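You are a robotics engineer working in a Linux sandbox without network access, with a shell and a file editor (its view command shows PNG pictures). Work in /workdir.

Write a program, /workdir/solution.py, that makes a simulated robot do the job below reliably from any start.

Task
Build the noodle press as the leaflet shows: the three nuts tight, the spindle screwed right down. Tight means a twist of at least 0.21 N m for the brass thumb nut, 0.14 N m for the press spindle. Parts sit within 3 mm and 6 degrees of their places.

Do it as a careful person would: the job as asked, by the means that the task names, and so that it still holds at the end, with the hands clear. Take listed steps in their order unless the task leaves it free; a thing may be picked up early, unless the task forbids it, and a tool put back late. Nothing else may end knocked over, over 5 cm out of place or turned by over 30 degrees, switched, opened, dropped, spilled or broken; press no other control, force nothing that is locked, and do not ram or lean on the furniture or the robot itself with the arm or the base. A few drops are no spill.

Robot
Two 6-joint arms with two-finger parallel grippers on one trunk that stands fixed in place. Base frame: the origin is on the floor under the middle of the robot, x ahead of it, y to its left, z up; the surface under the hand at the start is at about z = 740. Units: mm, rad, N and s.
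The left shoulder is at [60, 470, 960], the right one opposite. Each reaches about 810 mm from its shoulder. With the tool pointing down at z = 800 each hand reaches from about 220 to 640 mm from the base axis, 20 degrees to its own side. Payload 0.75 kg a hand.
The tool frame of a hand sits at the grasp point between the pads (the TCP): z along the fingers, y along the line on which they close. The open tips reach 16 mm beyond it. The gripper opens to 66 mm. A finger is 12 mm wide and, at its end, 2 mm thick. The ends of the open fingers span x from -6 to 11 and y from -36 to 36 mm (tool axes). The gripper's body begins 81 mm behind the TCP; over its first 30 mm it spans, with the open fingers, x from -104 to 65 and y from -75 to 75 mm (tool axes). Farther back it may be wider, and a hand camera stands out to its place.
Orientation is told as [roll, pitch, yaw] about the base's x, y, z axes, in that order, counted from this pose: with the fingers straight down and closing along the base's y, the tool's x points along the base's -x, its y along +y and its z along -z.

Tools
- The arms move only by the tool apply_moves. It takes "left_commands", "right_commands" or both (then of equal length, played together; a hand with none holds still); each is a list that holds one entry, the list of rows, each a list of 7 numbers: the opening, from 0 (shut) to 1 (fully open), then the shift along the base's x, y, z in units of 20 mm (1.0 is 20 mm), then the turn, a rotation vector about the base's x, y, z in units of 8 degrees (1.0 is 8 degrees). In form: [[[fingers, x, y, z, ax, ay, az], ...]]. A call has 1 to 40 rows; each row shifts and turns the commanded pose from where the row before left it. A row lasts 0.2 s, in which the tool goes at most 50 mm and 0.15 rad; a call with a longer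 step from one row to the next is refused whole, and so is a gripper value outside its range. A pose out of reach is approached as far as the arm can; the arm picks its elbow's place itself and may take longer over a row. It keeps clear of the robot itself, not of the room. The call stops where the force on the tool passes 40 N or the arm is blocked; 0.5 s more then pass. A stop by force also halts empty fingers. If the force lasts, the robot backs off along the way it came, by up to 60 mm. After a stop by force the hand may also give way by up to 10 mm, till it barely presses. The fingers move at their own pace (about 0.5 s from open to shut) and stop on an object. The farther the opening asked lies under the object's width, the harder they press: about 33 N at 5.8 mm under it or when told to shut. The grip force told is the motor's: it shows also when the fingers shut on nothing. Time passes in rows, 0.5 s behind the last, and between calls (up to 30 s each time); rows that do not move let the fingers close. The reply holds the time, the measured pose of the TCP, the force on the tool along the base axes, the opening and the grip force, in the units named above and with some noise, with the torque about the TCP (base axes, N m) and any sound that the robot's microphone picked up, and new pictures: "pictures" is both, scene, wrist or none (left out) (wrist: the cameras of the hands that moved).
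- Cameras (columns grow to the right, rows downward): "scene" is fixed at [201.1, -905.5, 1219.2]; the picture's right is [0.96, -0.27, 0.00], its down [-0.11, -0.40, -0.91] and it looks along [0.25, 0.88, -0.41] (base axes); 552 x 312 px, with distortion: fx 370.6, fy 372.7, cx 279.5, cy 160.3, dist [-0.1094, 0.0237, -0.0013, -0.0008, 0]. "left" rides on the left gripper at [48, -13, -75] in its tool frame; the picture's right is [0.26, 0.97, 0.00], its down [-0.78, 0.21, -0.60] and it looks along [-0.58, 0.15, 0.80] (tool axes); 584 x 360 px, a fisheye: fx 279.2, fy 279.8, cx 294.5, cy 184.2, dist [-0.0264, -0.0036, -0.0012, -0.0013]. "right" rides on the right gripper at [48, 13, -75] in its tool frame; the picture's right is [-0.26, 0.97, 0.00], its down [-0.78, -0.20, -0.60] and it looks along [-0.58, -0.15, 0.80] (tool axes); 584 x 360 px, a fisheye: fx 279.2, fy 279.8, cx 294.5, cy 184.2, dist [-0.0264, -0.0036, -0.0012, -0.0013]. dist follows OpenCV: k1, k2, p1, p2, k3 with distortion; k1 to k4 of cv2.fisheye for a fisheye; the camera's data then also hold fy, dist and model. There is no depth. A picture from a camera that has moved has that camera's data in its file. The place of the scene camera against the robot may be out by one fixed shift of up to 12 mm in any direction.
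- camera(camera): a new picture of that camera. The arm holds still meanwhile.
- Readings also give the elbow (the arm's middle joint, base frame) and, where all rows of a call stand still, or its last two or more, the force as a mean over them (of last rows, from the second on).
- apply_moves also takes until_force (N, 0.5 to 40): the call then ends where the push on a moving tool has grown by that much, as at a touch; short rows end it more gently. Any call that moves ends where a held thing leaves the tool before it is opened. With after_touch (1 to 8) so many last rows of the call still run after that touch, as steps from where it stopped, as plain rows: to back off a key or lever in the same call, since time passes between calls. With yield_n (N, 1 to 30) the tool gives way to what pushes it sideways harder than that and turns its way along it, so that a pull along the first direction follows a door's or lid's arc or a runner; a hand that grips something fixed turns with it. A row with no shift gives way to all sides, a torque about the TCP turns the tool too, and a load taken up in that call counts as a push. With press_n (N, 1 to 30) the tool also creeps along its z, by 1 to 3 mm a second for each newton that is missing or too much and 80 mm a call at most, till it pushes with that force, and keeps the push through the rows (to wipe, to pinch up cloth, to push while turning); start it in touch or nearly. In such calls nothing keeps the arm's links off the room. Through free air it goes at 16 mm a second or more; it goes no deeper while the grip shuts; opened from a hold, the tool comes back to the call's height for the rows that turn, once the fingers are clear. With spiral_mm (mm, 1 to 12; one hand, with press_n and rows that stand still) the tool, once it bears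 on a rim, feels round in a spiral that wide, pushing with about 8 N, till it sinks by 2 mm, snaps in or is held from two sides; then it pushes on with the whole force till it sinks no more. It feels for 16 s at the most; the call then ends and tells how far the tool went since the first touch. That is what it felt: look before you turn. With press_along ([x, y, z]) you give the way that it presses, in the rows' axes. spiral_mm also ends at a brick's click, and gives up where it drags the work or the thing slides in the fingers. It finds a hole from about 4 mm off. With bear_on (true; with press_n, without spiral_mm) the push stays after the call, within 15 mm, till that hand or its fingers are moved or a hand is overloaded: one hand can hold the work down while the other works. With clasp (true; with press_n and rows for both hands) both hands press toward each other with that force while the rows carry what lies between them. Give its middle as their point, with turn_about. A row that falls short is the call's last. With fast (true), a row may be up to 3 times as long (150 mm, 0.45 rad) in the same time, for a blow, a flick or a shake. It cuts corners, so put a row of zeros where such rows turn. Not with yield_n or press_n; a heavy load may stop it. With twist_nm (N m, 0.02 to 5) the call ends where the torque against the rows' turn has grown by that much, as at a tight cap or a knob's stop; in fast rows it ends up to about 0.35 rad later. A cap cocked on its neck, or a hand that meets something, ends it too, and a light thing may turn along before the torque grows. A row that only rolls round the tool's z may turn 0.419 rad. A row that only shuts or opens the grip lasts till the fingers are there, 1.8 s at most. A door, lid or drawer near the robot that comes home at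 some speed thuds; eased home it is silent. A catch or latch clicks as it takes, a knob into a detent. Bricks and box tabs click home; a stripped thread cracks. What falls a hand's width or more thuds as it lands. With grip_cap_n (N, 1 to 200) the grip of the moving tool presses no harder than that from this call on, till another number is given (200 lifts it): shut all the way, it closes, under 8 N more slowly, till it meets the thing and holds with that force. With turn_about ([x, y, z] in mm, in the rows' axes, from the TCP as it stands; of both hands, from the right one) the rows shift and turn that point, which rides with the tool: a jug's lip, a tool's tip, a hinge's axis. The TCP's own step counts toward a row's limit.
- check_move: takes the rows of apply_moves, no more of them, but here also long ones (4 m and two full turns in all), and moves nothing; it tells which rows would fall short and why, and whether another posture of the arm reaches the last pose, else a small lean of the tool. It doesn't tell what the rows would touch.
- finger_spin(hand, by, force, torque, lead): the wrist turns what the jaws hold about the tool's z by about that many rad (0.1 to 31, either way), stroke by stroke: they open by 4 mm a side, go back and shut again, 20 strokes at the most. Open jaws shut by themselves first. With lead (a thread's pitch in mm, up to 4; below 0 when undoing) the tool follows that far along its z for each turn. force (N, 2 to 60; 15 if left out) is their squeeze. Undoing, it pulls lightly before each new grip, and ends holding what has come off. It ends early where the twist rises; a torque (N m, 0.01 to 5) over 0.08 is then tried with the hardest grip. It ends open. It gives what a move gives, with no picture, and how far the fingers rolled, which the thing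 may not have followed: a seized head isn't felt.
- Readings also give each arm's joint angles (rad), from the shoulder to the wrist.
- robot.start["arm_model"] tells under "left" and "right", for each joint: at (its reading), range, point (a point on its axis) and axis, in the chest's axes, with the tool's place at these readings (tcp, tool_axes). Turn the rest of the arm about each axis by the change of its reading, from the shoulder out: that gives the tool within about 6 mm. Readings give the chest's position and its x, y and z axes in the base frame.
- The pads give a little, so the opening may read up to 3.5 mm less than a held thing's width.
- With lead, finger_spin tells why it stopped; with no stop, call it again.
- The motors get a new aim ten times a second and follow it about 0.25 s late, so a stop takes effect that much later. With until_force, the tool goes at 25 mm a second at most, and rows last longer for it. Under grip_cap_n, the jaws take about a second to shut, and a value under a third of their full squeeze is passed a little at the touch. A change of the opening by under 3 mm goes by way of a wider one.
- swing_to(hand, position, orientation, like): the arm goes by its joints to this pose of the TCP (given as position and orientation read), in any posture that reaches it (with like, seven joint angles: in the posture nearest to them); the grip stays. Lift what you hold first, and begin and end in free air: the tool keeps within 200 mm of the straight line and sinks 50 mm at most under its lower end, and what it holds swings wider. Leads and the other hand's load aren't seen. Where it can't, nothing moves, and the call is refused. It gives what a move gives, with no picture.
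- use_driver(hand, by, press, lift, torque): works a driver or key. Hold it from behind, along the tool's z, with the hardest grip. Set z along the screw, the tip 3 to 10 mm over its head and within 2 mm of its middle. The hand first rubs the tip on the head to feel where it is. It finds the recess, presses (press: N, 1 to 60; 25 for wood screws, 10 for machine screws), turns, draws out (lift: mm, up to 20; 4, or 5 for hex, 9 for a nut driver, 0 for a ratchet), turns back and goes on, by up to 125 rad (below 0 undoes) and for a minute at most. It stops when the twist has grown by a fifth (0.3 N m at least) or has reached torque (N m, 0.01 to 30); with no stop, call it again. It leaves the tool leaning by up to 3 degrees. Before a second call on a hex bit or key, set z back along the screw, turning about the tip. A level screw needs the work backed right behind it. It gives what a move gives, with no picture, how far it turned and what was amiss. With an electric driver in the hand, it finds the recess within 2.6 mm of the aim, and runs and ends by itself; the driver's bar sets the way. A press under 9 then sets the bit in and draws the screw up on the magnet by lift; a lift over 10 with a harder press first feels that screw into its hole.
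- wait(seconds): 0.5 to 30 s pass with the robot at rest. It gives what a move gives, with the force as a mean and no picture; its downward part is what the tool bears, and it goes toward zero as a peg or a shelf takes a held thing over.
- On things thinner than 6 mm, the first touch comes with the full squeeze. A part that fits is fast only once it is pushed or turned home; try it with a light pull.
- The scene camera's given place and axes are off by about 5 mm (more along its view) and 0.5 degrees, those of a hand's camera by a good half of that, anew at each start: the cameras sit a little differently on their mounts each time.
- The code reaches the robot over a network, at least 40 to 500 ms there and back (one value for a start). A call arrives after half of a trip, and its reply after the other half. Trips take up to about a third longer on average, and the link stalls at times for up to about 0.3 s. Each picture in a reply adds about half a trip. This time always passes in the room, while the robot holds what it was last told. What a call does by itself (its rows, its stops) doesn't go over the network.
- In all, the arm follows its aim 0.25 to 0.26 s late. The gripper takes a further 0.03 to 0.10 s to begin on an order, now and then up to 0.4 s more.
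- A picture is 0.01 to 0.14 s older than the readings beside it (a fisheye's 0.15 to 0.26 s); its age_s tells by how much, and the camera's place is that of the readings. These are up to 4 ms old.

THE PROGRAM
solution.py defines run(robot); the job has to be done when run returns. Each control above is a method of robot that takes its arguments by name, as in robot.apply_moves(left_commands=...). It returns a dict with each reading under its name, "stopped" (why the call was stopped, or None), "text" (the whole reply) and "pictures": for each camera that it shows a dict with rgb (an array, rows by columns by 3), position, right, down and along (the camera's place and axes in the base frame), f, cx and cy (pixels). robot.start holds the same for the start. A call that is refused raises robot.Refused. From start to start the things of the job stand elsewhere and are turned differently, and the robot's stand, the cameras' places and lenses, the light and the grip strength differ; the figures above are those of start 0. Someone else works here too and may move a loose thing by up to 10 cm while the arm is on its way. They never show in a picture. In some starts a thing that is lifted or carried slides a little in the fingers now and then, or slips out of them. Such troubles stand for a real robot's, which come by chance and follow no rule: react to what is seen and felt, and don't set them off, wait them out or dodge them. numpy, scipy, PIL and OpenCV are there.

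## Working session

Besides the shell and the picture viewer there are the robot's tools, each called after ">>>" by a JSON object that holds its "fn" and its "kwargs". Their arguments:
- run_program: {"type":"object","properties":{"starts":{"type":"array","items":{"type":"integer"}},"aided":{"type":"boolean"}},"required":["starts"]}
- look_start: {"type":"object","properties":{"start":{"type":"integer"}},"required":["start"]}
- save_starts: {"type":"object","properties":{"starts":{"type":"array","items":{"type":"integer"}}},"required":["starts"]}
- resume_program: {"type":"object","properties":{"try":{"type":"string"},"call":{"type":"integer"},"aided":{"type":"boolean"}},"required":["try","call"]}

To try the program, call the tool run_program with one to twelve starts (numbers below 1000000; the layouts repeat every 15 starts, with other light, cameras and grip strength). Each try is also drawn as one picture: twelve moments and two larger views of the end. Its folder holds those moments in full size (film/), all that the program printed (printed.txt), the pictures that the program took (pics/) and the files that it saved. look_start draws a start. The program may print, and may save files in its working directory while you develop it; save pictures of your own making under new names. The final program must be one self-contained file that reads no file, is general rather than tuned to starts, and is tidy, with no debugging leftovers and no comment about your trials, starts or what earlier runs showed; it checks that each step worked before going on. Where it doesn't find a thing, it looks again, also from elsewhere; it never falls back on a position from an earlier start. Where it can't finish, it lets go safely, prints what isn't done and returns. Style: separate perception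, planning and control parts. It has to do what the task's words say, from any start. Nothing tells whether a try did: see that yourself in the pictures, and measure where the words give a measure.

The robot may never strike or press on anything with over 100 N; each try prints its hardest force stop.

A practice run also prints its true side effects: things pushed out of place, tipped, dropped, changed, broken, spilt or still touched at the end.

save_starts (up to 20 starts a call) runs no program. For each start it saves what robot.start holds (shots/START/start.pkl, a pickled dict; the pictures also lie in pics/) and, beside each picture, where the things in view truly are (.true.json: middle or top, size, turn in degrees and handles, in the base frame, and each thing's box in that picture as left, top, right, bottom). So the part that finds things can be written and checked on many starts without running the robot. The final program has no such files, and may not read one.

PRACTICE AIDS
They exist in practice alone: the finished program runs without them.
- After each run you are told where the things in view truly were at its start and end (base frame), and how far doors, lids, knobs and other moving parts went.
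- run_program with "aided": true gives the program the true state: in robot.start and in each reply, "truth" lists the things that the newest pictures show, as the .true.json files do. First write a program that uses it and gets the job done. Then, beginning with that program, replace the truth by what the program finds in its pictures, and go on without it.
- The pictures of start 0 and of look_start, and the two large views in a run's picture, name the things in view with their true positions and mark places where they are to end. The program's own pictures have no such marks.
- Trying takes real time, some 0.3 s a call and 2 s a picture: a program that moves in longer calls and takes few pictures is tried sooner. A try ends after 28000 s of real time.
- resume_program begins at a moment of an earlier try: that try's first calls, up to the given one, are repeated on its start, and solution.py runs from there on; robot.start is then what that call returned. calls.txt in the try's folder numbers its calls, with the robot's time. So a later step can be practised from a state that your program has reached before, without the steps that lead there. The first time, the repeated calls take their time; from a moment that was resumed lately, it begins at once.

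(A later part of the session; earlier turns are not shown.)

>>> {"fn": "run_program", "kwargs": {"starts": [75,76,92,79,80,81,82,83,84,86,87,88], "aided": true}}

```text
start 75: the program ran to its end; ended at 1691 s after 791 calls; force stops 0; side effects: none; picture: runs/021_start75/film.png
truly, at the start (base frame, mm): iron press foot middle [475.0, 5.0, 814.0], turned -89.0 degrees; catch dish middle [375.0, -298.0, 761.0], turned 93.0 degrees; long steel sleeve middle [434.0, 130.0, 780.0], turned -10.0 degrees; short black sleeve middle [311.0, 367.0, 772.0], turned -113.0 degrees; long steel sleeve middle [478.0, 160.0, 780.0], turned 1.0 degrees; short black sleeve middle [318.0, 212.0, 772.0], turned -77.0 degrees; long steel sleeve middle [665.0, 203.0, 749.0], turned 90.0 degrees; short black sleeve middle [535.0, 169.0, 772.0], turned -28.0 degrees; red cup holder middle [542.0, 387.0, 754.0], turned -138.0 degrees; brass noodle cup middle [369.0, -415.0, 773.0], turned 146.0 degrees; piston middle [317.0, 431.0, 776.0], turned -110.0 degrees; blue bridge middle [540.0, -347.0, 762.0], turned -147.0 degrees; brass thumb nut middle [529.0, 260.0, 757.0], turned 90.0 degrees; brass thumb nut middle [458.0, 200.0, 757.0], turned 76.0 degrees; brass thumb nut middle [384.0, 163.0, 757.0], turned 104.0 degrees; press spindle middle [462.0, -161.0, 782.0], turned 161.0 degrees
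truly, at the end (base frame, mm): iron press foot middle [366.0, 21.0, 814.0], turned -25.0 degrees; catch dish middle [366.0, 21.0, 764.0], turned -115.0 degrees; long steel sleeve middle [397.0, 85.0, 783.0], turned 24.0 degrees; short black sleeve middle [297.0, 15.0, 843.0], turned 152.0 degrees; long steel sleeve middle [296.0, 16.0, 783.0], turned -60.0 degrees; short black sleeve middle [396.0, 85.0, 843.0], turned -92.0 degrees; long steel sleeve middle [406.0, -36.0, 783.0], turned 178.0 degrees; short black sleeve middle [406.0, -37.0, 843.0], turned -37.0 degrees; red cup holder middle [376.0, 7.0, 817.0], turned -145.0 degrees; brass noodle cup middle [366.0, 21.0, 818.0], turned -62.0 degrees; piston middle [365.0, 20.0, 828.0], turned 151.0 degrees; blue bridge middle [349.0, 20.0, 878.0], turned 94.0 degrees; brass thumb nut middle [406.0, -36.0, 883.0], turned 62.0 degrees; brass thumb nut middle [296.0, 16.0, 883.0], turned 30.0 degrees; brass thumb nut middle [396.0, 85.0, 883.0], turned -29.0 degrees; press spindle middle [366.0, 21.0, 894.0], turned 109.0 degrees
Setback: the long steel sleeve is not where it was
Setback: the left arm was stopped in row 9 (left hand): the held thing left the tool; the commanded pose is now the measured one
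Setback: the left arm was stopped in row 10 (left hand): the held thing left the tool; the commanded pose is now the measured one
A brass thumb nut is home, tightened with 0.32 N m.
A brass thumb nut is home, tightened with 0.34 N m.
A brass thumb nut is home, tightened with 0.34 N m.
A press spindle is home, tightened with 0.66 N m.
The noodle press is built.

start 76: the program ran to its end; ended at 1937 s after 892 calls; force stops 1, the hardest at 47 N; side effects: none; picture: runs/021_start76/film.png
truly, at the start (base frame, mm): iron press foot middle [465.0, 0.0, 814.0], turned -90.0 degrees; catch dish middle [339.0, -316.0, 761.0], turned 74.0 degrees; long steel sleeve middle [525.0, 202.0, 780.0], turned 52.0 degrees; short black sleeve middle [343.0, 50.0, 762.0], turned 175.0 degrees; long steel sleeve middle [306.0, 319.0, 780.0], turned -145.0 degrees; short black sleeve middle [288.0, 153.0, 772.0], turned 115.0 degrees; long steel sleeve middle [608.0, 42.0, 770.0], turned -46.0 degrees; short black sleeve middle [305.0, 18.0, 762.0], turned -10.0 degrees; red cup holder middle [528.0, 399.0, 754.0], turned -105.0 degrees; brass noodle cup middle [383.0, -186.0, 775.0], turned -101.0 degrees; piston middle [364.0, 174.0, 781.0], turned -93.0 degrees; blue bridge middle [525.0, -382.0, 762.0], turned -29.0 degrees; brass thumb nut middle [479.0, 190.0, 757.0], turned 152.0 degrees; brass thumb nut middle [464.0, 255.0, 757.0], turned -57.0 degrees; brass thumb nut middle [423.0, 162.0, 757.0], turned 54.0 degrees; press spindle middle [480.0, -169.0, 782.0], turned 21.0 degrees
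truly, at the end (base frame, mm): iron press foot middle [372.0, -37.0, 814.0], turned -148.0 degrees; catch dish middle [373.0, -37.0, 764.0], turned -58.0 degrees; long steel sleeve middle [302.0, -39.0, 783.0], turned 20.0 degrees; short black sleeve middle [410.0, -96.0, 843.0], turned 135.0 degrees; long steel sleeve middle [405.0, 25.0, 783.0], turned -92.0 degrees; short black sleeve middle [302.0, -40.0, 843.0], turned 150.0 degrees; long steel sleeve middle [409.0, -96.0, 783.0], turned 14.0 degrees; short black sleeve middle [405.0, 25.0, 843.0], turned 31.0 degrees; red cup holder middle [382.0, -52.0, 817.0], turned -148.0 degrees; brass noodle cup middle [373.0, -37.0, 818.0], turned -44.0 degrees; piston middle [374.0, -37.0, 828.0], turned 32.0 degrees; blue bridge middle [381.0, -21.0, 878.0], turned -28.0 degrees; brass thumb nut middle [405.0, 25.0, 883.0], turned 110.0 degrees; brass thumb nut middle [409.0, -96.0, 883.0], turned -138.0 degrees; brass thumb nut middle [302.0, -39.0, 883.0], turned 20.0 degrees; press spindle middle [373.0, -36.0, 894.0], turned -81.0 degrees
Setback: the long steel sleeve did not stay where it was set down
Setback: the long steel sleeve is not where it was
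Setback: the long steel sleeve is not where it was
Setback: the arms were stopped while looking round
A brass thumb nut is home, tightened with 0.33 N m.
A brass thumb nut is home, tightened with 0.33 N m.
A brass thumb nut is home, tightened with 0.33 N m.
A press spindle is home, tightened with 0.78 N m.
The noodle press is built.

start 92: the program ran to its end; ended at 1755 s after 807 calls; force stops 0; side effects: none; picture: runs/021_start92/film.png
truly, at the start (base frame, mm): iron press foot middle [415.0, -50.0, 814.0], turned -90.0 degrees; catch dish middle [274.0, -429.0, 761.0], turned -62.0 degrees; long steel sleeve middle [288.0, 184.0, 780.0], turned 116.0 degrees; short black sleeve middle [470.0, 375.0, 762.0], turned 133.0 degrees; long steel sleeve middle [388.0, 200.0, 780.0], turned -79.0 degrees; short black sleeve middle [343.0, 114.0, 772.0], turned -61.0 degrees; long steel sleeve middle [274.0, 356.0, 780.0], turned -56.0 degrees; short black sleeve middle [391.0, 322.0, 772.0], turned 36.0 degrees; red cup holder middle [488.0, 262.0, 754.0], turned -90.0 degrees; brass noodle cup middle [255.0, -245.0, 775.0], turned 28.0 degrees; piston middle [382.0, 389.0, 771.0], turned -134.0 degrees; blue bridge middle [461.0, -364.0, 762.0], turned 17.0 degrees; brass thumb nut middle [562.0, 145.0, 757.0], turned -25.0 degrees; brass thumb nut middle [482.0, 128.0, 757.0], turned -5.0 degrees; brass thumb nut middle [416.0, 152.0, 757.0], turned 3.0 degrees; press spindle middle [504.0, -213.0, 782.0], turned 30.0 degrees
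truly, at the end (base frame, mm): iron press foot middle [386.0, -49.0, 814.0], turned -115.0 degrees; catch dish middle [385.0, -48.0, 764.0], turned 129.0 degrees; long steel sleeve middle [329.0, -89.0, 783.0], turned -120.0 degrees; short black sleeve middle [329.0, -89.0, 843.0], turned -171.0 degrees; long steel sleeve middle [381.0, 21.0, 783.0], turned -98.0 degrees; short black sleeve middle [381.0, 21.0, 843.0], turned -67.0 degrees; long steel sleeve middle [450.0, -79.0, 783.0], turned -127.0 degrees; short black sleeve middle [449.0, -79.0, 843.0], turned 110.0 degrees; red cup holder middle [385.0, -32.0, 817.0], turned 4.0 degrees; brass noodle cup middle [386.0, -49.0, 818.0], turned -67.0 degrees; piston middle [386.0, -50.0, 828.0], turned -31.0 degrees; blue bridge middle [385.0, -31.0, 878.0], turned 5.0 degrees; brass thumb nut middle [329.0, -89.0, 883.0], turned -69.0 degrees; brass thumb nut middle [450.0, -79.0, 883.0], turned -35.0 degrees; brass thumb nut middle [381.0, 21.0, 883.0], turned -80.0 degrees; press spindle middle [387.0, -49.0, 894.0], turned 89.0 degrees
Setback: the left arm was stopped in row 14 (left hand): the held thing left the tool; the commanded pose is now the measured one
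A brass thumb nut is home, tightened with 0.31 N m.
A brass thumb nut is home, tightened with 0.34 N m.
A brass thumb nut is home, tightened with 0.33 N m.
A press spindle is home, tightened with 0.38 N m.
The noodle press is built.

start 79: the program ran to its end; ended at 2437 s after 951 calls; force stops 0; side effects: none; picture: runs/021_start79/film.png
truly, at the start (base frame, mm): iron press foot middle [465.0, 0.0, 814.0], turned -90.0 degrees; catch dish middle [386.0, -418.0, 761.0], turned 9.0 degrees; long steel sleeve middle [409.0, 277.0, 780.0], turned -56.0 degrees; short black sleeve middle [301.0, 257.0, 772.0], turned 141.0 degrees; long steel sleeve middle [473.0, 452.0, 749.0], turned 174.0 degrees; short black sleeve middle [361.0, 354.0, 772.0], turned -47.0 degrees; long steel sleeve middle [301.0, 415.0, 770.0], turned -60.0 degrees; short black sleeve middle [314.0, 330.0, 772.0], turned -170.0 degrees; red cup holder middle [554.0, 322.0, 754.0], turned -7.0 degrees; brass noodle cup middle [322.0, -216.0, 775.0], turned -144.0 degrees; piston middle [312.0, 33.0, 771.0], turned 69.0 degrees; blue bridge middle [559.0, -381.0, 762.0], turned -73.0 degrees; brass thumb nut middle [610.0, 131.0, 750.0], turned -150.0 degrees; brass thumb nut middle [518.0, 209.0, 757.0], turned 144.0 degrees; brass thumb nut middle [439.0, 134.0, 757.0], turned 83.0 degrees; press spindle middle [532.0, -152.0, 782.0], turned -68.0 degrees
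truly, at the end (base frame, mm): iron press foot middle [370.0, -26.0, 814.0], turned -151.0 degrees; catch dish middle [370.0, -25.0, 764.0], turned -170.0 degrees; long steel sleeve middle [300.0, -25.0, 783.0], turned -85.0 degrees; short black sleeve middle [406.0, 34.0, 843.0], turned 80.0 degrees; long steel sleeve middle [404.0, -86.0, 783.0], turned -73.0 degrees; short black sleeve middle [300.0, -25.0, 843.0], turned 0.0 degrees; long steel sleeve middle [406.0, 35.0, 783.0], turned -178.0 degrees; short black sleeve middle [405.0, -87.0, 843.0], turned 159.0 degrees; red cup holder middle [379.0, -40.0, 817.0], turned -151.0 degrees; brass noodle cup middle [370.0, -25.0, 818.0], turned -176.0 degrees; piston middle [369.0, -25.0, 828.0], turned 59.0 degrees; blue bridge middle [379.0, -41.0, 878.0], turned -151.0 degrees; brass thumb nut middle [404.0, -87.0, 883.0], turned 0.0 degrees; brass thumb nut middle [300.0, -25.0, 883.0], turned 99.0 degrees; brass thumb nut middle [406.0, 34.0, 883.0], turned 73.0 degrees; press spindle middle [370.0, -26.0, 894.0], turned -62.0 degrees
Setback: the brass thumb nut is not where it was
Setback: the brass thumb nut does not go into its place
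A brass thumb nut is home, tightened with 0.33 N m.
A brass thumb nut is home, tightened with 0.33 N m.
A brass thumb nut is home, tightened with 0.35 N m.
A press spindle is home, tightened with 0.69 N m.
The noodle press is built.

start 80: the program ran to its end; ended at 1549 s after 735 calls; force stops 0; side effects: none; picture: runs/021_start80/film.png
truly, at the start (base frame, mm): iron press foot middle [457.0, -188.0, 814.0], turned -88.0 degrees; catch dish middle [384.0, -574.0, 761.0], turned 3.0 degrees; long steel sleeve middle [545.0, 66.0, 780.0], turned 11.0 degrees; short black sleeve middle [414.0, 223.0, 762.0], turned 80.0 degrees; long steel sleeve middle [321.0, 245.0, 749.0], turned -2.0 degrees; short black sleeve middle [326.0, -169.0, 762.0], turned 147.0 degrees; long steel sleeve middle [327.0, -103.0, 770.0], turned 107.0 degrees; short black sleeve middle [608.0, 74.0, 772.0], turned 158.0 degrees; red cup holder middle [518.0, 188.0, 754.0], turned -174.0 degrees; brass noodle cup middle [359.0, -352.0, 775.0], turned 93.0 degrees; piston middle [408.0, -28.0, 781.0], turned 150.0 degrees; blue bridge middle [530.0, -517.0, 762.0], turned -177.0 degrees; brass thumb nut middle [607.0, -125.0, 747.0], turned -168.0 degrees; brass thumb nut middle [527.0, 6.0, 757.0], turned -134.0 degrees; brass thumb nut middle [457.0, 62.0, 757.0], turned 98.0 degrees; press spindle middle [475.0, -392.0, 782.0], turned 108.0 degrees
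truly, at the end (base frame, mm): iron press foot middle [345.0, -159.0, 814.0], turned -62.0 degrees; catch dish middle [347.0, -159.0, 764.0], turned 63.0 degrees; long steel sleeve middle [342.0, -229.0, 783.0], turned -1.0 degrees; short black sleeve middle [343.0, -229.0, 843.0], turned 30.0 degrees; long steel sleeve middle [407.0, -127.0, 783.0], turned -12.0 degrees; short black sleeve middle [286.0, -122.0, 843.0], turned 151.0 degrees; long steel sleeve middle [286.0, -122.0, 783.0], turned 97.0 degrees; short black sleeve middle [407.0, -127.0, 843.0], turned -157.0 degrees; red cup holder middle [344.0, -177.0, 817.0], turned 178.0 degrees; brass noodle cup middle [345.0, -160.0, 818.0], turned 102.0 degrees; piston middle [346.0, -160.0, 828.0], turned 122.0 degrees; blue bridge middle [361.0, -151.0, 878.0], turned -62.0 degrees; brass thumb nut middle [286.0, -122.0, 883.0], turned -148.0 degrees; brass thumb nut middle [407.0, -127.0, 883.0], turned -98.0 degrees; brass thumb nut middle [342.0, -229.0, 883.0], turned 68.0 degrees; press spindle middle [345.0, -159.0, 894.0], turned 142.0 degrees
Setback: the short black sleeve does not sit in its place
A brass thumb nut is home, tightened with 0.35 N m.
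A brass thumb nut is home, tightened with 0.32 N m.
A brass thumb nut is home, tightened with 0.35 N m.
A press spindle is home, tightened with 0.34 N m.
The noodle press is built.

start 81: the program ran to its end; ended at 1713 s after 833 calls; force stops 0; side effects: none; picture: runs/021_start81/film.png
truly, at the start (base frame, mm): iron press foot middle [438.0, -53.0, 814.0], turned -5.0 degrees; catch dish middle [299.0, -321.0, 761.0], turned -119.0 degrees; long steel sleeve middle [323.0, 206.0, 780.0], turned 107.0 degrees; short black sleeve middle [391.0, 259.0, 772.0], turned -106.0 degrees; long steel sleeve middle [263.0, 156.0, 780.0], turned 84.0 degrees; short black sleeve middle [299.0, 39.0, 762.0], turned 131.0 degrees; long steel sleeve middle [342.0, 352.0, 780.0], turned 176.0 degrees; short black sleeve middle [333.0, 137.0, 772.0], turned -176.0 degrees; red cup holder middle [487.0, 262.0, 754.0], turned -90.0 degrees; brass noodle cup middle [438.0, -293.0, 775.0], turned -136.0 degrees; piston middle [275.0, 100.0, 781.0], turned -17.0 degrees; blue bridge middle [518.0, -453.0, 762.0], turned 154.0 degrees; brass thumb nut middle [516.0, 86.0, 757.0], turned 27.0 degrees; brass thumb nut middle [465.0, 117.0, 757.0], turned -90.0 degrees; brass thumb nut middle [378.0, 149.0, 757.0], turned -110.0 degrees; press spindle middle [523.0, -200.0, 782.0], turned -92.0 degrees
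truly, at the end (base frame, mm): iron press foot middle [309.0, -35.0, 814.0], turned -63.0 degrees; catch dish middle [310.0, -34.0, 764.0], turned -84.0 degrees; long steel sleeve middle [371.0, -3.0, 783.0], turned 146.0 degrees; short black sleeve middle [372.0, -3.0, 843.0], turned -91.0 degrees; long steel sleeve middle [250.0, 3.0, 783.0], turned 81.0 degrees; short black sleeve middle [306.0, -105.0, 843.0], turned 88.0 degrees; long steel sleeve middle [306.0, -105.0, 783.0], turned 25.0 degrees; short black sleeve middle [250.0, 3.0, 843.0], turned 178.0 degrees; red cup holder middle [309.0, -52.0, 817.0], turned 177.0 degrees; brass noodle cup middle [309.0, -35.0, 818.0], turned 1.0 degrees; piston middle [309.0, -35.0, 828.0], turned -8.0 degrees; blue bridge middle [308.0, -52.0, 878.0], turned 177.0 degrees; brass thumb nut middle [250.0, 3.0, 883.0], turned -2.0 degrees; brass thumb nut middle [306.0, -105.0, 883.0], turned -164.0 degrees; brass thumb nut middle [371.0, -3.0, 883.0], turned -170.0 degrees; press spindle middle [309.0, -35.0, 894.0], turned -65.0 degrees
Setback: the left arm was stopped in row 8 (left hand): the held thing left the tool; the commanded pose is now the measured one
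Setback: the left arm was stopped in row 8 (left hand): the held thing left the tool; the commanded pose is now the measured one
Setback: the left arm was stopped in row 26 (left hand): the held thing left the tool; the commanded pose is now the measured one
A brass thumb nut is home, tightened with 0.40 N m.
A brass thumb nut is home, tightened with 0.30 N m.
A brass thumb nut is home, tightened with 0.32 N m.
A press spindle is home, tightened with 0.46 N m.
The noodle press is built.

start 82: the program ran to its end; ended at 2872 s after 1083 calls; force stops 0; side effects: none; picture: runs/021_start82/film.png
truly, at the start (base frame, mm): iron press foot middle [497.0, -57.0, 814.0], turned -87.0 degrees; catch dish middle [385.0, -351.0, 761.0], turned -176.0 degrees; long steel sleeve middle [358.0, 116.0, 780.0], turned -6.0 degrees; short black sleeve middle [442.0, 111.0, 772.0], turned -95.0 degrees; long steel sleeve middle [351.0, 64.0, 770.0], turned 63.0 degrees; short black sleeve middle [420.0, 52.0, 749.0], turned -177.0 degrees; long steel sleeve middle [351.0, 219.0, 780.0], turned 11.0 degrees; short black sleeve middle [554.0, 112.0, 772.0], turned 129.0 degrees; red cup holder middle [580.0, 290.0, 754.0], turned 57.0 degrees; brass noodle cup middle [476.0, -226.0, 775.0], turned -62.0 degrees; piston middle [363.0, 383.0, 776.0], turned -36.0 degrees; blue bridge middle [547.0, -387.0, 762.0], turned 94.0 degrees; brass thumb nut middle [639.0, 98.0, 757.0], turned -33.0 degrees; brass thumb nut middle [595.0, 148.0, 757.0], turned -179.0 degrees; brass thumb nut middle [454.0, 179.0, 757.0], turned 170.0 degrees; press spindle middle [649.0, -222.0, 782.0], turned 33.0 degrees
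truly, at the end (base frame, mm): iron press foot middle [406.0, -57.0, 814.0], turned -106.0 degrees; catch dish middle [406.0, -56.0, 764.0], turned -29.0 degrees; long steel sleeve middle [389.0, 11.0, 783.0], turned -22.0 degrees; short black sleeve middle [389.0, 11.0, 843.0], turned -103.0 degrees; long steel sleeve middle [356.0, -106.0, 783.0], turned -36.0 degrees; short black sleeve middle [473.0, -77.0, 843.0], turned 76.0 degrees; long steel sleeve middle [473.0, -77.0, 783.0], turned -77.0 degrees; short black sleeve middle [355.0, -106.0, 843.0], turned 111.0 degrees; red cup holder middle [401.0, -40.0, 817.0], turned 14.0 degrees; brass noodle cup middle [405.0, -57.0, 818.0], turned -121.0 degrees; piston middle [406.0, -58.0, 828.0], turned 136.0 degrees; blue bridge middle [393.0, -69.0, 878.0], turned 134.0 degrees; brass thumb nut middle [355.0, -106.0, 891.0], turned -64.0 degrees; brass thumb nut middle [389.0, 10.0, 891.0], turned -171.0 degrees; brass thumb nut middle [473.0, -77.0, 891.0], turned -19.0 degrees; press spindle middle [649.0, -222.0, 782.0], turned 33.0 degrees
Setback: the brass thumb nut does not sit in its place
Setback: no way to take the brass thumb nut to its place
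Setback: the left arm was stopped in row 13 (left hand): the arm was blocked; the commanded pose is now the measured one
Setback: the fingers missed the brass thumb nut
Setback: the fingers missed the brass thumb nut
Setback: the brass thumb nut does not go home
Setback: the brass thumb nut does not go home
Setback: the brass thumb nut does not go home
Setback: the brass thumb nut does not go home
Setback: the brass thumb nut does not go home
Setback: the brass thumb nut does not go home
Setback: the brass thumb nut does not go home
Setback: the brass thumb nut does not go home
Setback: the brass thumb nut does not go home
Setback: the brass thumb nut does not go home
Setback: the brass thumb nut does not go home
Not done: place a press spindle; tighten a brass thumb nut; tighten a brass thumb nut; tighten a brass thumb nut; tighten a press spindle

start 83: the program ran to its end; ended at 1853 s after 868 calls; force stops 0; side effects: none; picture: runs/021_start83/film.png
truly, at the start (base frame, mm): iron press foot middle [415.0, -50.0, 814.0], turned -90.0 degrees; catch dish middle [299.0, -400.0, 761.0], turned -123.0 degrees; long steel sleeve middle [285.0, 141.0, 780.0], turned 42.0 degrees; short black sleeve middle [341.0, 115.0, 772.0], turned 28.0 degrees; long steel sleeve middle [369.0, 414.0, 770.0], turned 130.0 degrees; short black sleeve middle [415.0, 380.0, 749.0], turned -2.0 degrees; long steel sleeve middle [412.0, 238.0, 780.0], turned -55.0 degrees; short black sleeve middle [595.0, 117.0, 761.0], turned 95.0 degrees; red cup holder middle [531.0, 305.0, 754.0], turned -22.0 degrees; brass noodle cup middle [294.0, -204.0, 775.0], turned 4.0 degrees; piston middle [288.0, 383.0, 776.0], turned 119.0 degrees; blue bridge middle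 [467.0, -417.0, 762.0], turned -166.0 degrees; brass thumb nut middle [547.0, 41.0, 747.0], turned -42.0 degrees; brass thumb nut middle [465.0, 117.0, 757.0], turned -90.0 degrees; brass thumb nut middle [390.0, 154.0, 757.0], turned 38.0 degrees; press spindle middle [470.0, -214.0, 782.0], turned 103.0 degrees
truly, at the end (base frame, mm): iron press foot middle [387.0, -41.0, 814.0], turned -115.0 degrees; catch dish middle [387.0, -40.0, 764.0], turned 5.0 degrees; long steel sleeve middle [330.0, -82.0, 783.0], turned 159.0 degrees; short black sleeve middle [382.0, 28.0, 843.0], turned -68.0 degrees; long steel sleeve middle [450.0, -71.0, 783.0], turned 55.0 degrees; short black sleeve middle [329.0, -81.0, 843.0], turned 136.0 degrees; long steel sleeve middle [382.0, 29.0, 783.0], turned -52.0 degrees; short black sleeve middle [451.0, -71.0, 843.0], turned -94.0 degrees; red cup holder middle [386.0, -23.0, 817.0], turned 5.0 degrees; brass noodle cup middle [387.0, -40.0, 818.0], turned 55.0 degrees; piston middle [386.0, -40.0, 828.0], turned -71.0 degrees; blue bridge middle [373.0, -51.0, 878.0], turned 125.0 degrees; brass thumb nut middle [330.0, -81.0, 883.0], turned -66.0 degrees; brass thumb nut middle [451.0, -71.0, 883.0], turned -179.0 degrees; brass thumb nut middle [381.0, 28.0, 883.0], turned 10.0 degrees; press spindle middle [387.0, -41.0, 894.0], turned -176.0 degrees
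A brass thumb nut is home, tightened with 0.32 N m.
A brass thumb nut is home, tightened with 0.34 N m.
A brass thumb nut is home, tightened with 0.33 N m.
A press spindle is home, tightened with 0.49 N m.
The noodle press is built.

start 84: the program ran to its end; ended at 1473 s after 703 calls; force stops 0; side effects: none; picture: runs/021_start84/film.png
truly, at the start (base frame, mm): iron press foot middle [465.0, -100.0, 814.0], turned -90.0 degrees; catch dish middle [351.0, -391.0, 761.0], turned 10.0 degrees; long steel sleeve middle [304.0, 133.0, 780.0], turned -89.0 degrees; short black sleeve middle [531.0, 337.0, 749.0], turned -167.0 degrees; long steel sleeve middle [419.0, 357.0, 770.0], turned 151.0 degrees; short black sleeve middle [381.0, 245.0, 772.0], turned -109.0 degrees; long steel sleeve middle [430.0, 263.0, 780.0], turned 92.0 degrees; short black sleeve middle [319.0, 323.0, 762.0], turned 137.0 degrees; red cup holder middle [537.0, 212.0, 754.0], turned -90.0 degrees; brass noodle cup middle [411.0, -251.0, 775.0], turned 90.0 degrees; piston middle [318.0, -43.0, 771.0], turned -19.0 degrees; blue bridge middle [611.0, -459.0, 762.0], turned -137.0 degrees; brass thumb nut middle [509.0, 28.0, 757.0], turned -149.0 degrees; brass thumb nut middle [418.0, 128.0, 757.0], turned -23.0 degrees; brass thumb nut middle [387.0, 57.0, 757.0], turned 149.0 degrees; press spindle middle [561.0, -272.0, 782.0], turned -21.0 degrees
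truly, at the end (base frame, mm): iron press foot middle [352.0, -101.0, 814.0], turned -174.0 degrees; catch dish middle [352.0, -100.0, 764.0], turned 68.0 degrees; long steel sleeve middle [359.0, -171.0, 783.0], turned 21.0 degrees; short black sleeve middle [359.0, -171.0, 843.0], turned -117.0 degrees; long steel sleeve middle [409.0, -60.0, 783.0], turned -126.0 degrees; short black sleeve middle [288.0, -73.0, 843.0], turned -173.0 degrees; long steel sleeve middle [288.0, -72.0, 783.0], turned 55.0 degrees; short black sleeve middle [409.0, -60.0, 843.0], turned -123.0 degrees; red cup holder middle [367.0, -91.0, 817.0], turned -54.0 degrees; brass noodle cup middle [353.0, -101.0, 818.0], turned 84.0 degrees; piston middle [353.0, -101.0, 828.0], turned -47.0 degrees; blue bridge middle [354.0, -118.0, 878.0], turned -174.0 degrees; brass thumb nut middle [409.0, -60.0, 883.0], turned -178.0 degrees; brass thumb nut middle [359.0, -171.0, 883.0], turned -40.0 degrees; brass thumb nut middle [288.0, -73.0, 883.0], turned 127.0 degrees; press spindle middle [352.0, -101.0, 894.0], turned -50.0 degrees
A brass thumb nut is home, tightened with 0.38 N m.
A brass thumb nut is home, tightened with 0.37 N m.
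A brass thumb nut is home, tightened with 0.34 N m.
A press spindle is home, tightened with 0.34 N m.
The noodle press is built.

start 86: the program ran to its end; ended at 1336 s after 648 calls; force stops 0; side effects: none; picture: runs/021_start86/film.png
truly, at the start (base frame, mm): iron press foot middle [465.0, -100.0, 814.0], turned -90.0 degrees; catch dish middle [396.0, -463.0, 761.0], turned -12.0 degrees; long steel sleeve middle [367.0, 327.0, 770.0], turned -46.0 degrees; short black sleeve middle [305.0, 146.0, 772.0], turned 130.0 degrees; long steel sleeve middle [472.0, 116.0, 780.0], turned 105.0 degrees; short black sleeve middle [329.0, 91.0, 772.0], turned 81.0 degrees; long steel sleeve middle [390.0, 276.0, 780.0], turned 10.0 degrees; short black sleeve middle [327.0, 334.0, 762.0], turned -155.0 degrees; red cup holder middle [525.0, 291.0, 754.0], turned 51.0 degrees; brass noodle cup middle [329.0, -299.0, 775.0], turned 116.0 degrees; piston middle [388.0, 47.0, 781.0], turned 32.0 degrees; blue bridge middle [596.0, -423.0, 762.0], turned -179.0 degrees; brass thumb nut middle [583.0, 133.0, 757.0], turned 7.0 degrees; brass thumb nut middle [513.0, 28.0, 757.0], turned 39.0 degrees; brass thumb nut middle [450.0, 67.0, 757.0], turned -90.0 degrees; press spindle middle [562.0, -269.0, 782.0], turned -135.0 degrees
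truly, at the end (base frame, mm): iron press foot middle [336.0, -71.0, 814.0], turned -30.0 degrees; catch dish middle [337.0, -70.0, 764.0], turned 3.0 degrees; long steel sleeve middle [371.0, -131.0, 783.0], turned -81.0 degrees; short black sleeve middle [266.0, -70.0, 843.0], turned 82.0 degrees; long steel sleeve middle [372.0, -10.0, 783.0], turned 78.0 degrees; short black sleeve middle [371.0, -10.0, 843.0], turned 73.0 degrees; long steel sleeve middle [266.0, -70.0, 783.0], turned -57.0 degrees; short black sleeve middle [371.0, -131.0, 843.0], turned 145.0 degrees; red cup holder middle [345.0, -55.0, 817.0], turned -30.0 degrees; brass noodle cup middle [336.0, -71.0, 818.0], turned 151.0 degrees; piston middle [336.0, -71.0, 828.0], turned 150.0 degrees; blue bridge middle [345.0, -85.0, 878.0], turned -150.0 degrees; brass thumb nut middle [372.0, -10.0, 883.0], turned 1.0 degrees; brass thumb nut middle [371.0, -131.0, 883.0], turned 38.0 degrees; brass thumb nut middle [266.0, -70.0, 883.0], turned -135.0 degrees; press spindle middle [336.0, -70.0, 894.0], turned -20.0 degrees
A brass thumb nut is home, tightened with 0.42 N m.
A brass thumb nut is home, tightened with 0.40 N m.
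A brass thumb nut is home, tightened with 0.38 N m.
A press spindle is home, tightened with 0.42 N m.
The noodle press is built.

start 87: the program ran to its end; ended at 2140 s after 994 calls; force stops 0; side effects: none; picture: runs/021_start87/film.png
truly, at the start (base frame, mm): iron press foot middle [528.0, -91.0, 814.0], turned -95.0 degrees; catch dish middle [316.0, -452.0, 761.0], turned -83.0 degrees; long steel sleeve middle [436.0, 198.0, 780.0], turned 162.0 degrees; short black sleeve middle [353.0, -4.0, 749.0], turned 180.0 degrees; long steel sleeve middle [314.0, -78.0, 770.0], turned -122.0 degrees; short black sleeve middle [366.0, 124.0, 772.0], turned -72.0 degrees; long steel sleeve middle [382.0, -86.0, 770.0], turned -32.0 degrees; short black sleeve middle [316.0, 289.0, 772.0], turned -138.0 degrees; red cup holder middle [623.0, 260.0, 754.0], turned -58.0 degrees; brass noodle cup middle [345.0, -330.0, 775.0], turned -52.0 degrees; piston middle [301.0, 139.0, 781.0], turned -2.0 degrees; blue bridge middle [518.0, -385.0, 762.0], turned 170.0 degrees; brass thumb nut middle [590.0, 96.0, 757.0], turned 63.0 degrees; brass thumb nut middle [521.0, 132.0, 757.0], turned -10.0 degrees; brass thumb nut middle [450.0, 67.0, 757.0], turned -90.0 degrees; press spindle middle [518.0, -276.0, 782.0], turned -90.0 degrees
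truly, at the end (base frame, mm): iron press foot middle [350.0, -95.0, 814.0], turned -167.0 degrees; catch dish middle [331.0, -97.0, 767.0], turned 86.0 degrees; short black sleeve middle [366.0, -164.0, 843.0], turned 42.0 degrees; long steel sleeve middle [366.0, -163.0, 783.0], turned -94.0 degrees; short black sleeve middle [283.0, -75.0, 843.0], turned -87.0 degrees; long steel sleeve middle [283.0, -75.0, 783.0], turned -37.0 degrees; short black sleeve middle [401.0, -47.0, 843.0], turned -24.0 degrees; red cup holder middle [334.0, -90.0, 817.0], turned 73.0 degrees; brass noodle cup middle [350.0, -95.0, 818.0], turned -6.0 degrees; piston middle [350.0, -95.0, 828.0], turned 31.0 degrees; blue bridge middle [354.0, -112.0, 878.0], turned -167.0 degrees; brass thumb nut middle [401.0, -47.0, 883.0], turned 34.0 degrees; brass thumb nut middle [366.0, -163.0, 883.0], turned -67.0 degrees; brass thumb nut middle [283.0, -75.0, 883.0], turned -52.0 degrees; press spindle middle [350.0, -95.0, 894.0], turned -44.0 degrees; press parts board middle [431.0, -371.0, 756.0], turned -90.0 degrees
Setback: the right arm was stopped in row 9 (right hand): the held thing left the tool; the commanded pose is now the measured one
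Setback: the left arm was stopped in row 10 (left hand): the held thing left the tool; the commanded pose is now the measured one
Setback: no way to take the red cup holder to its place
Setback: no way to take the red cup holder to its place
Setback: the left arm was stopped in row 33 (left hand): the held thing left the tool; the commanded pose is now the measured one
Setback: no way to take the brass thumb nut to its place
Setback: the brass thumb nut is not on its thread
A brass thumb nut is home, tightened with 0.35 N m.
A brass thumb nut is home, tightened with 0.32 N m.
A brass thumb nut is home, tightened with 0.34 N m.
A press spindle is home, tightened with 0.61 N m.
The noodle press is built.

start 88: the program ran to its end; ended at 1584 s after 750 calls; force stops 0; side effects: none; picture: runs/021_start88/film.png
truly, at the start (base frame, mm): iron press foot middle [485.0, -104.0, 814.0], turned -84.0 degrees; catch dish middle [417.0, -516.0, 760.0], turned -92.0 degrees; long steel sleeve middle [385.0, 347.0, 770.0], turned -60.0 degrees; short black sleeve middle [398.0, 249.0, 772.0], turned -22.0 degrees; long steel sleeve middle [333.0, 18.0, 770.0], turned -103.0 degrees; short black sleeve middle [290.0, -47.0, 762.0], turned -86.0 degrees; long steel sleeve middle [308.0, 282.0, 780.0], turned 104.0 degrees; short black sleeve middle [408.0, 287.0, 772.0], turned -26.0 degrees; red cup holder middle [536.0, 247.0, 754.0], turned 58.0 degrees; brass noodle cup middle [362.0, -274.0, 775.0], turned 48.0 degrees; piston middle [320.0, -161.0, 771.0], turned -108.0 degrees; blue bridge middle [636.0, -432.0, 760.0], turned -133.0 degrees; brass thumb nut middle [545.0, 114.0, 757.0], turned 53.0 degrees; brass thumb nut middle [525.0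, 46.0, 757.0], turned 152.0 degrees; brass thumb nut middle [454.0, 90.0, 757.0], turned 77.0 degrees; press spindle middle [560.0, -264.0, 782.0], turned 98.0 degrees
truly, at the end (base frame, mm): iron press foot middle [334.0, -71.0, 814.0], turned -31.0 degrees; catch dish middle [335.0, -71.0, 764.0], turned 99.0 degrees; long steel sleeve middle [370.0, -11.0, 783.0], turned -132.0 degrees; short black sleeve middle [370.0, -11.0, 843.0], turned -7.0 degrees; long steel sleeve middle [368.0, -133.0, 783.0], turned -109.0 degrees; short black sleeve middle [264.0, -71.0, 843.0], turned -74.0 degrees; long steel sleeve middle [264.0, -71.0, 783.0], turned 32.0 degrees; short black sleeve middle [368.0, -133.0, 843.0], turned 29.0 degrees; red cup holder middle [343.0, -57.0, 817.0], turned -31.0 degrees; brass noodle cup middle [334.0, -72.0, 818.0], turned 67.0 degrees; piston middle [334.0, -71.0, 828.0], turned -49.0 degrees; blue bridge middle [343.0, -56.0, 878.0], turned -31.0 degrees; brass thumb nut middle [370.0, -11.0, 883.0], turned 20.0 degrees; brass thumb nut middle [369.0, -132.0, 883.0], turned -100.0 degrees; brass thumb nut middle [264.0, -71.0, 883.0], turned 27.0 degrees; press spindle middle [334.0, -71.0, 894.0], turned 145.0 degrees
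Setback: the piston is not where it was
A brass thumb nut is home, tightened with 0.41 N m.
A brass thumb nut is home, tightened with 0.34 N m.
A brass thumb nut is home, tightened with 0.37 N m.
A press spindle is home, tightened with 0.68 N m.
The noodle press is built.
```

```bash
cd /workdir; cp -r src bak/src_021; python tools/tr.py 021_start82 5 | head -120
```

```text
42 124s DRAG right 2 (-96,-24,0) (399.6,-68.5)
337 876s CARRY left nut (452.8,176.5,757.5) t0.0 err(-1.2,-2.5,0.5) t0 lean 12>12 w28 to (386,8,883) drop 0
352 918s seat gap (0.3,0,-2.1)(-0.3,-0.3,0) miss (0.4,-0.6,5)(-0.4,-0.4,0) w27.4
352 918s entered
353 920s let go, miss (1.5,-3.2,8.7)(-0.9,-0.5,0) w27.4
356 924s track 0.69 foot (401.8,-60.2,814.9) t0.3 err(-4.2,-3.2,0.9) t0
356 924s seated 0.01 nut (385.5,8.2,892.1) t2.1 err(-27.5,-6.8,132.1) t0 gap (-0.4,-0.2,0.8)(-1.2,1.5,0)
356 924s !! SETBACK the nut does not sit in its place
423 1122s CARRY left nut (637.1,94,758) t0.0 err(-1.9,-4,1) t0 lean 36>36 w28 to (350,-108,884) drop 0
441 1200s seat gap (-0.4,1.4,-1.3)(1.6,0.4,0) miss (-0.1,-1.1,4.4)(-0.7,0,0.2) w27.8
441 1200s entered
442 1202s let go, miss (0.1,-1.1,3.4)(-0.6,0,0.3) w27.8
445 1206s track 0.67 foot (402.3,-58.6,815.8) t0.2 err(-3.7,-1.6,1.8) t0
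445 1206s seated 0.67 nut (352,-108.9,891.2) t0.2 err(-3,-2.9,0.2) t0 gap (0.4,-1.7,-1.1)(0,0.1,0)
445 1206s !! SETBACK no way to take the nut to its place
456 1264s track 0.50 nut (410.8,12.1,759.9) t1.6 err(-2.2,-2.9,-0.1) t0
456 1264s CARRY left nut (410.8,12.1,759.9) t1.6 err(-2.2,-2.9,-0.1) t0 lean 36>36 w28 to (356,96,750) DOWN drop 0
459 1308s track 0.56 nut (408.4,12.1,759.8) t1.4 err(-4.6,-2.9,-0.2) t0
465 1324s close True w27.7 miss (1.6,0.1,1.3)(-0.1,0,0.3)
466 1328s stopped: stopped in row 13 (left hand): the arm was blocked ['0.06'] {}
466 1328s !! SETBACK the left arm was stopped in row 13 (left hand): the arm was blocked
483 1373s track 0.58 nut (529.5,215.6,758) t0.0 err(-1.5,-2.4,1) t0
483 1373s CARRY left nut (529.5,215.6,758) t0.0 err(-1.5,-2.4,1) t0 lean 36>36 w28 to (471,-80,884) drop 0
486 1393s track 0.64 nut (528.6,216.8,756.5) t0.0 err(-2.4,-1.2,-0.5) t0
492 1407s close False w0.0 miss (-1.7,-0.2,17.6)(0.1,0.2,-0.2)
492 1407s let go, miss (-1.7,-0.2,17.6)(0.1,0.2,-0.2) w0.0
494 1411s !! SETBACK the fingers missed the nut
504 1434s track 0.60 nut (529.7,215.2,758.5) t0.0 err(-1.3,-2.8,1.5) t0
504 1434s CARRY left nut (529.7,215.2,758.5) t0.0 err(-1.3,-2.8,1.5) t0 lean 0>0 w28 to (356,96,750) DOWN drop 0
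506 1451s track 0.49 nut (529.3,215.6,756.2) t0.0 err(-1.7,-2.4,-0.8) t0
512 1466s close False w0.0 miss (1.1,0.4,21.5)(0.4,-0.1,-0.2)
512 1466s let go, miss (1.1,0.4,21.5)(0.4,-0.1,-0.2) w0.0
514 1470s !! SETBACK the fingers missed the nut
563 1632s SCREW nut (385.8,6.4,891.5) t0.1 err(-3.2,-3.6,0.5) t0
588 1692s screw 0.55 nut (384.8,9.6,888) t0.3 err(-4.2,-0.4,-3) t0 gap (0.3,-0.4,6.5)(0.1,0,0)
596 1711s close False w0.0 miss (0,-1,14.5)(-0.3,-0.2,0)
596 1711s let go, miss (0,-1,14.5)(-0.3,-0.2,0) w0.0
599 1715s track 0.63 foot (401.2,-60.3,814.3) t0.2 err(-4.8,-3.3,0.3) t0
599 1715s screw 0.52 nut (384.8,9.5,888.7) t0.2 err(-4.2,-0.5,-2.3) t0 gap (-0.1,0.3,6.8)(0,0,0)
599 1715s !! SETBACK the nut does not go home
610 1743s SCREW nut (385.8,8.5,889.3) t0.0 err(-3.2,-1.5,-1.7) t0
635 1803s screw 0.52 nut (385,9.6,888) t0.3 err(-4,-0.4,-3) t0 gap (-0.1,0.1,6.3)(0,0,0)
643 1823s close False w0.0 miss (1,-0.9,26.6)(-0.4,-0.3,0)
643 1823s let go, miss (1,-0.9,26.6)(-0.4,-0.3,0) w0.0
646 1826s track 0.65 foot (401.3,-60.3,814) t0.3 err(-4.7,-3.3,0) t0
646 1826s screw 0.52 nut (385,9.4,888.3) t0.2 err(-4,-0.6,-2.7) t0 gap (0.1,0,6.8)(0,0,0)
646 1826s !! SETBACK the nut does not go home
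657 1855s SCREW nut (386.3,8.4,889.3) t0.1 err(-2.7,-1.6,-1.7) t0
682 1915s screw 0.58 nut (384.5,9.6,887.6) t0.3 err(-4.5,-0.4,-3.4) t0 gap (0.1,0,6.2)(0,0,0)
690 1935s close False w0.0 miss (-0.8,0.6,20.7)(0,0.2,0)
690 1935s let go, miss (-0.8,0.6,20.7)(0,0.2,0) w0.0
693 1938s track 0.67 foot (401.2,-59.8,813.7) t0.6 err(-4.8,-2.8,-0.3) t0
693 1938s screw 0.61 nut (384.7,9.7,887.1) t0.4 err(-4.3,-0.3,-3.9) t0 gap (0,-0.8,6.4)(0.2,0,0)
693 1938s !! SETBACK the nut does not go home
704 1967s SCREW nut (386.4,7.8,888.9) t0.2 err(-2.6,-2.2,-2.1) t0
729 2027s screw 0.56 nut (384.9,9.3,888.5) t0.3 err(-4.1,-0.7,-2.5) t0 gap (0.2,0.1,7)(0,0,0)
737 2046s close False w0.0 miss (-0.7,0.9,20.5)(-0.2,-0.2,0.1)
737 2046s let go, miss (-0.7,0.9,20.5)(-0.2,-0.2,0.1) w0.0
740 2050s track 0.67 foot (401.4,-60.3,813.8) t0.3 err(-4.6,-3.3,-0.2) t0
740 2050s screw 0.53 nut (385,9.3,888.6) t0.1 err(-4,-0.7,-2.4) t0 gap (-0.1,0,7.2)(0,0,0)
740 2050s !! SETBACK the nut does not go home
751 2079s SCREW nut (386.4,8.3,889.7) t0.1 err(-2.6,-1.7,-1.3) t0
776 2139s screw 0.53 nut (385,9.3,888.3) t0.3 err(-4,-0.7,-2.7) t0 gap (0,-0.2,6.8)(0,0,0)
784 2159s close False w0.0 miss (0.5,0.8,19.6)(-0.3,-0.1,0.4)
784 2159s let go, miss (0.5,0.8,19.6)(-0.3,-0.1,0.4) w0.0
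787 2162s track 0.65 foot (401,-60.2,813.9) t0.3 err(-5,-3.2,-0.1) t0
787 2162s screw 0.52 nut (384.7,9.6,887.8) t0.2 err(-4.3,-0.4,-3.2) t0 gap (0,0.3,6.5)(0,0,0)
787 2162s !! SETBACK the nut does not go home
798 2190s SCREW nut (386.3,8.3,889) t0.2 err(-2.7,-1.7,-2) t0
823 2250s screw 0.55 nut (385.1,9.5,888.3) t0.2 err(-3.9,-0.5,-2.7) t0 gap (0,-0.1,6.9)(0.1,0,0)
831 2270s close False w0.0 miss (0.8,-0.7,23.1)(-0.4,-0.1,0.2)
831 2270s let go, miss (0.8,-0.7,23.1)(-0.4,-0.1,0.2) w0.0
834 2274s track 0.62 foot (401,-60.6,814) t0.3 err(-5,-3.6,0) t0
834 2274s screw 0.56 nut (384.8,9.3,888.6) t0.2 err(-4.2,-0.7,-2.4) t0 gap (-0.3,0.2,7)(-0.1,0,0)
834 2274s !! SETBACK the nut does not go home
845 2302s SCREW nut (386.1,8.4,889.6) t0.2 err(-2.9,-1.6,-1.4) t0
870 2362s screw 0.56 nut (385,9.4,888.2) t0.3 err(-4,-0.6,-2.8) t0 gap (0,0.1,6.5)(0,0,0)
878 2381s close False w0.0 miss (-0.2,-1.5,30.8)(-0.6,-0.2,0.1)
878 2381s let go, miss (-0.2,-1.5,30.8)(-0.6,-0.2,0.1) w0.0
881 2385s track 0.60 foot (401,-60.2,814) t0.3 err(-5,-3.2,0) t0
881 2385s screw 0.53 nut (384.7,9.7,887.9) t0.3 err(-4.3,-0.3,-3.1) t0 gap (0,-0.1,6.4)(0,0,0)
881 2385s !! SETBACK the nut does not go home
892 2413s SCREW nut (386.1,8.5,888.9) t0.1 err(-2.9,-1.5,-2.1) t0
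917 2474s screw 0.59 nut (384.2,9.8,887) t0.6 err(-4.8,-0.2,-4) t0 gap (0.4,-0.7,6.3)(0.1,0.1,-0.1)
925 2494s close False w0.0 miss (0.5,-1.1,22)(-0.6,-0.2,-0.1)
925 2494s let go, miss (0.5,-1.1,22)(-0.6,-0.2,-0.1) w0.0
928 2497s track 0.65 foot (400.9,-60.1,813.9) t0.4 err(-5.1,-3.1,-0.1) t0
928 2497s screw 0.56 nut (384.9,9.3,888.8) t0.3 err(-4.1,-0.7,-2.2) t0 gap (-0.2,0.6,7.5)(-0.1,0,0)
928 2497s !! SETBACK the nut does not go home
939 2526s SCREW nut (386.2,8,890.1) t0.1 err(-2.8,-2,-0.9) t0
964 2587s screw 0.54 nut (384.8,9.8,887.5) t0.3 err(-4.2,-0.2,-3.5) t0 gap (-0.3,-0.2,6.5)(0.1,0,0)
972 2606s close False w0.0 miss (-1.1,-1.1,25.7)(-0.9,-0.1,-0.2)
972 2606s let go, miss (-1.1,-1.1,25.7)(-0.9,-0.1,-0.2) w0.0
975 2610s track 0.62 foot (401,-60.1,814) t0.4 err(-5,-3.1,0) t0
975 2610s screw 0.57 nut (384.9,9.6,888) t0.3 err(-4.1,-0.4,-3) t0 gap (0,0,6.7)(0,0,0)
975 2610s !! SETBACK the nut does not go home
986 2638s SCREW nut (386.1,8.1,889.2) t0.2 err(-2.9,-1.9,-1.8) t0
1011 2699s screw 0.55 nut (384.8,9.4,888) t0.2 err(-4.2,-0.6,-3) t0 gap (-0.1,0.1,6.5)(0,0,0)
1019 2719s close False w0.0 miss (-0.4,0.8,26)(-0.4,-0.1,0.3)
1019 2719s let go, miss (-0.4,0.8,26)(-0.4,-0.1,0.3) w0.0
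1022 2722s track 0.60 foot (401.4,-60.4,813.9) t0.3 err(-4.6,-3.4,-0.1) t0
1022 2722s screw 0.58 nut (385,9.5,887.5) t0.2 err(-4,-0.5,-3.5) t0 gap (0.1,0,6.2)(0,0,0)
1022 2722s !! SETBACK the nut does not go home
1033 2751s SCREW nut (386.1,8.4,888.7) t0.2 err(-2.9,-1.6,-2.3) t0
1058 2811s screw 0.52 nut (385.1,9,889.3) t0.2 err(-3.9,-1,-1.7) t0 gap (-0.2,0.7,7.3)(-0.1,0,0)
1066 2830s close False w0.0 miss (-0.8,0.4,26.7)(-0.3,0.3,0.1)
1066 2830s let go, miss (-0.8,0.4,26.7)(-0.3,0.3,0.1) w0.0
1069 2834s track 0.58 foot (401.3,-60.5,814.6) t0.3 err(-4.7,-3.5,0.6) t0
1069 2834s screw 0.55 nut (385.1,9.4,888.5) t0.2 err(-3.9,-0.6,-2.5) t0 gap (0.1,0.2,6.5)(0,0.1,0)
1069 2834s !! SETBACK the nut does not go home
1083 2871s END cpu 687 rss 242
```

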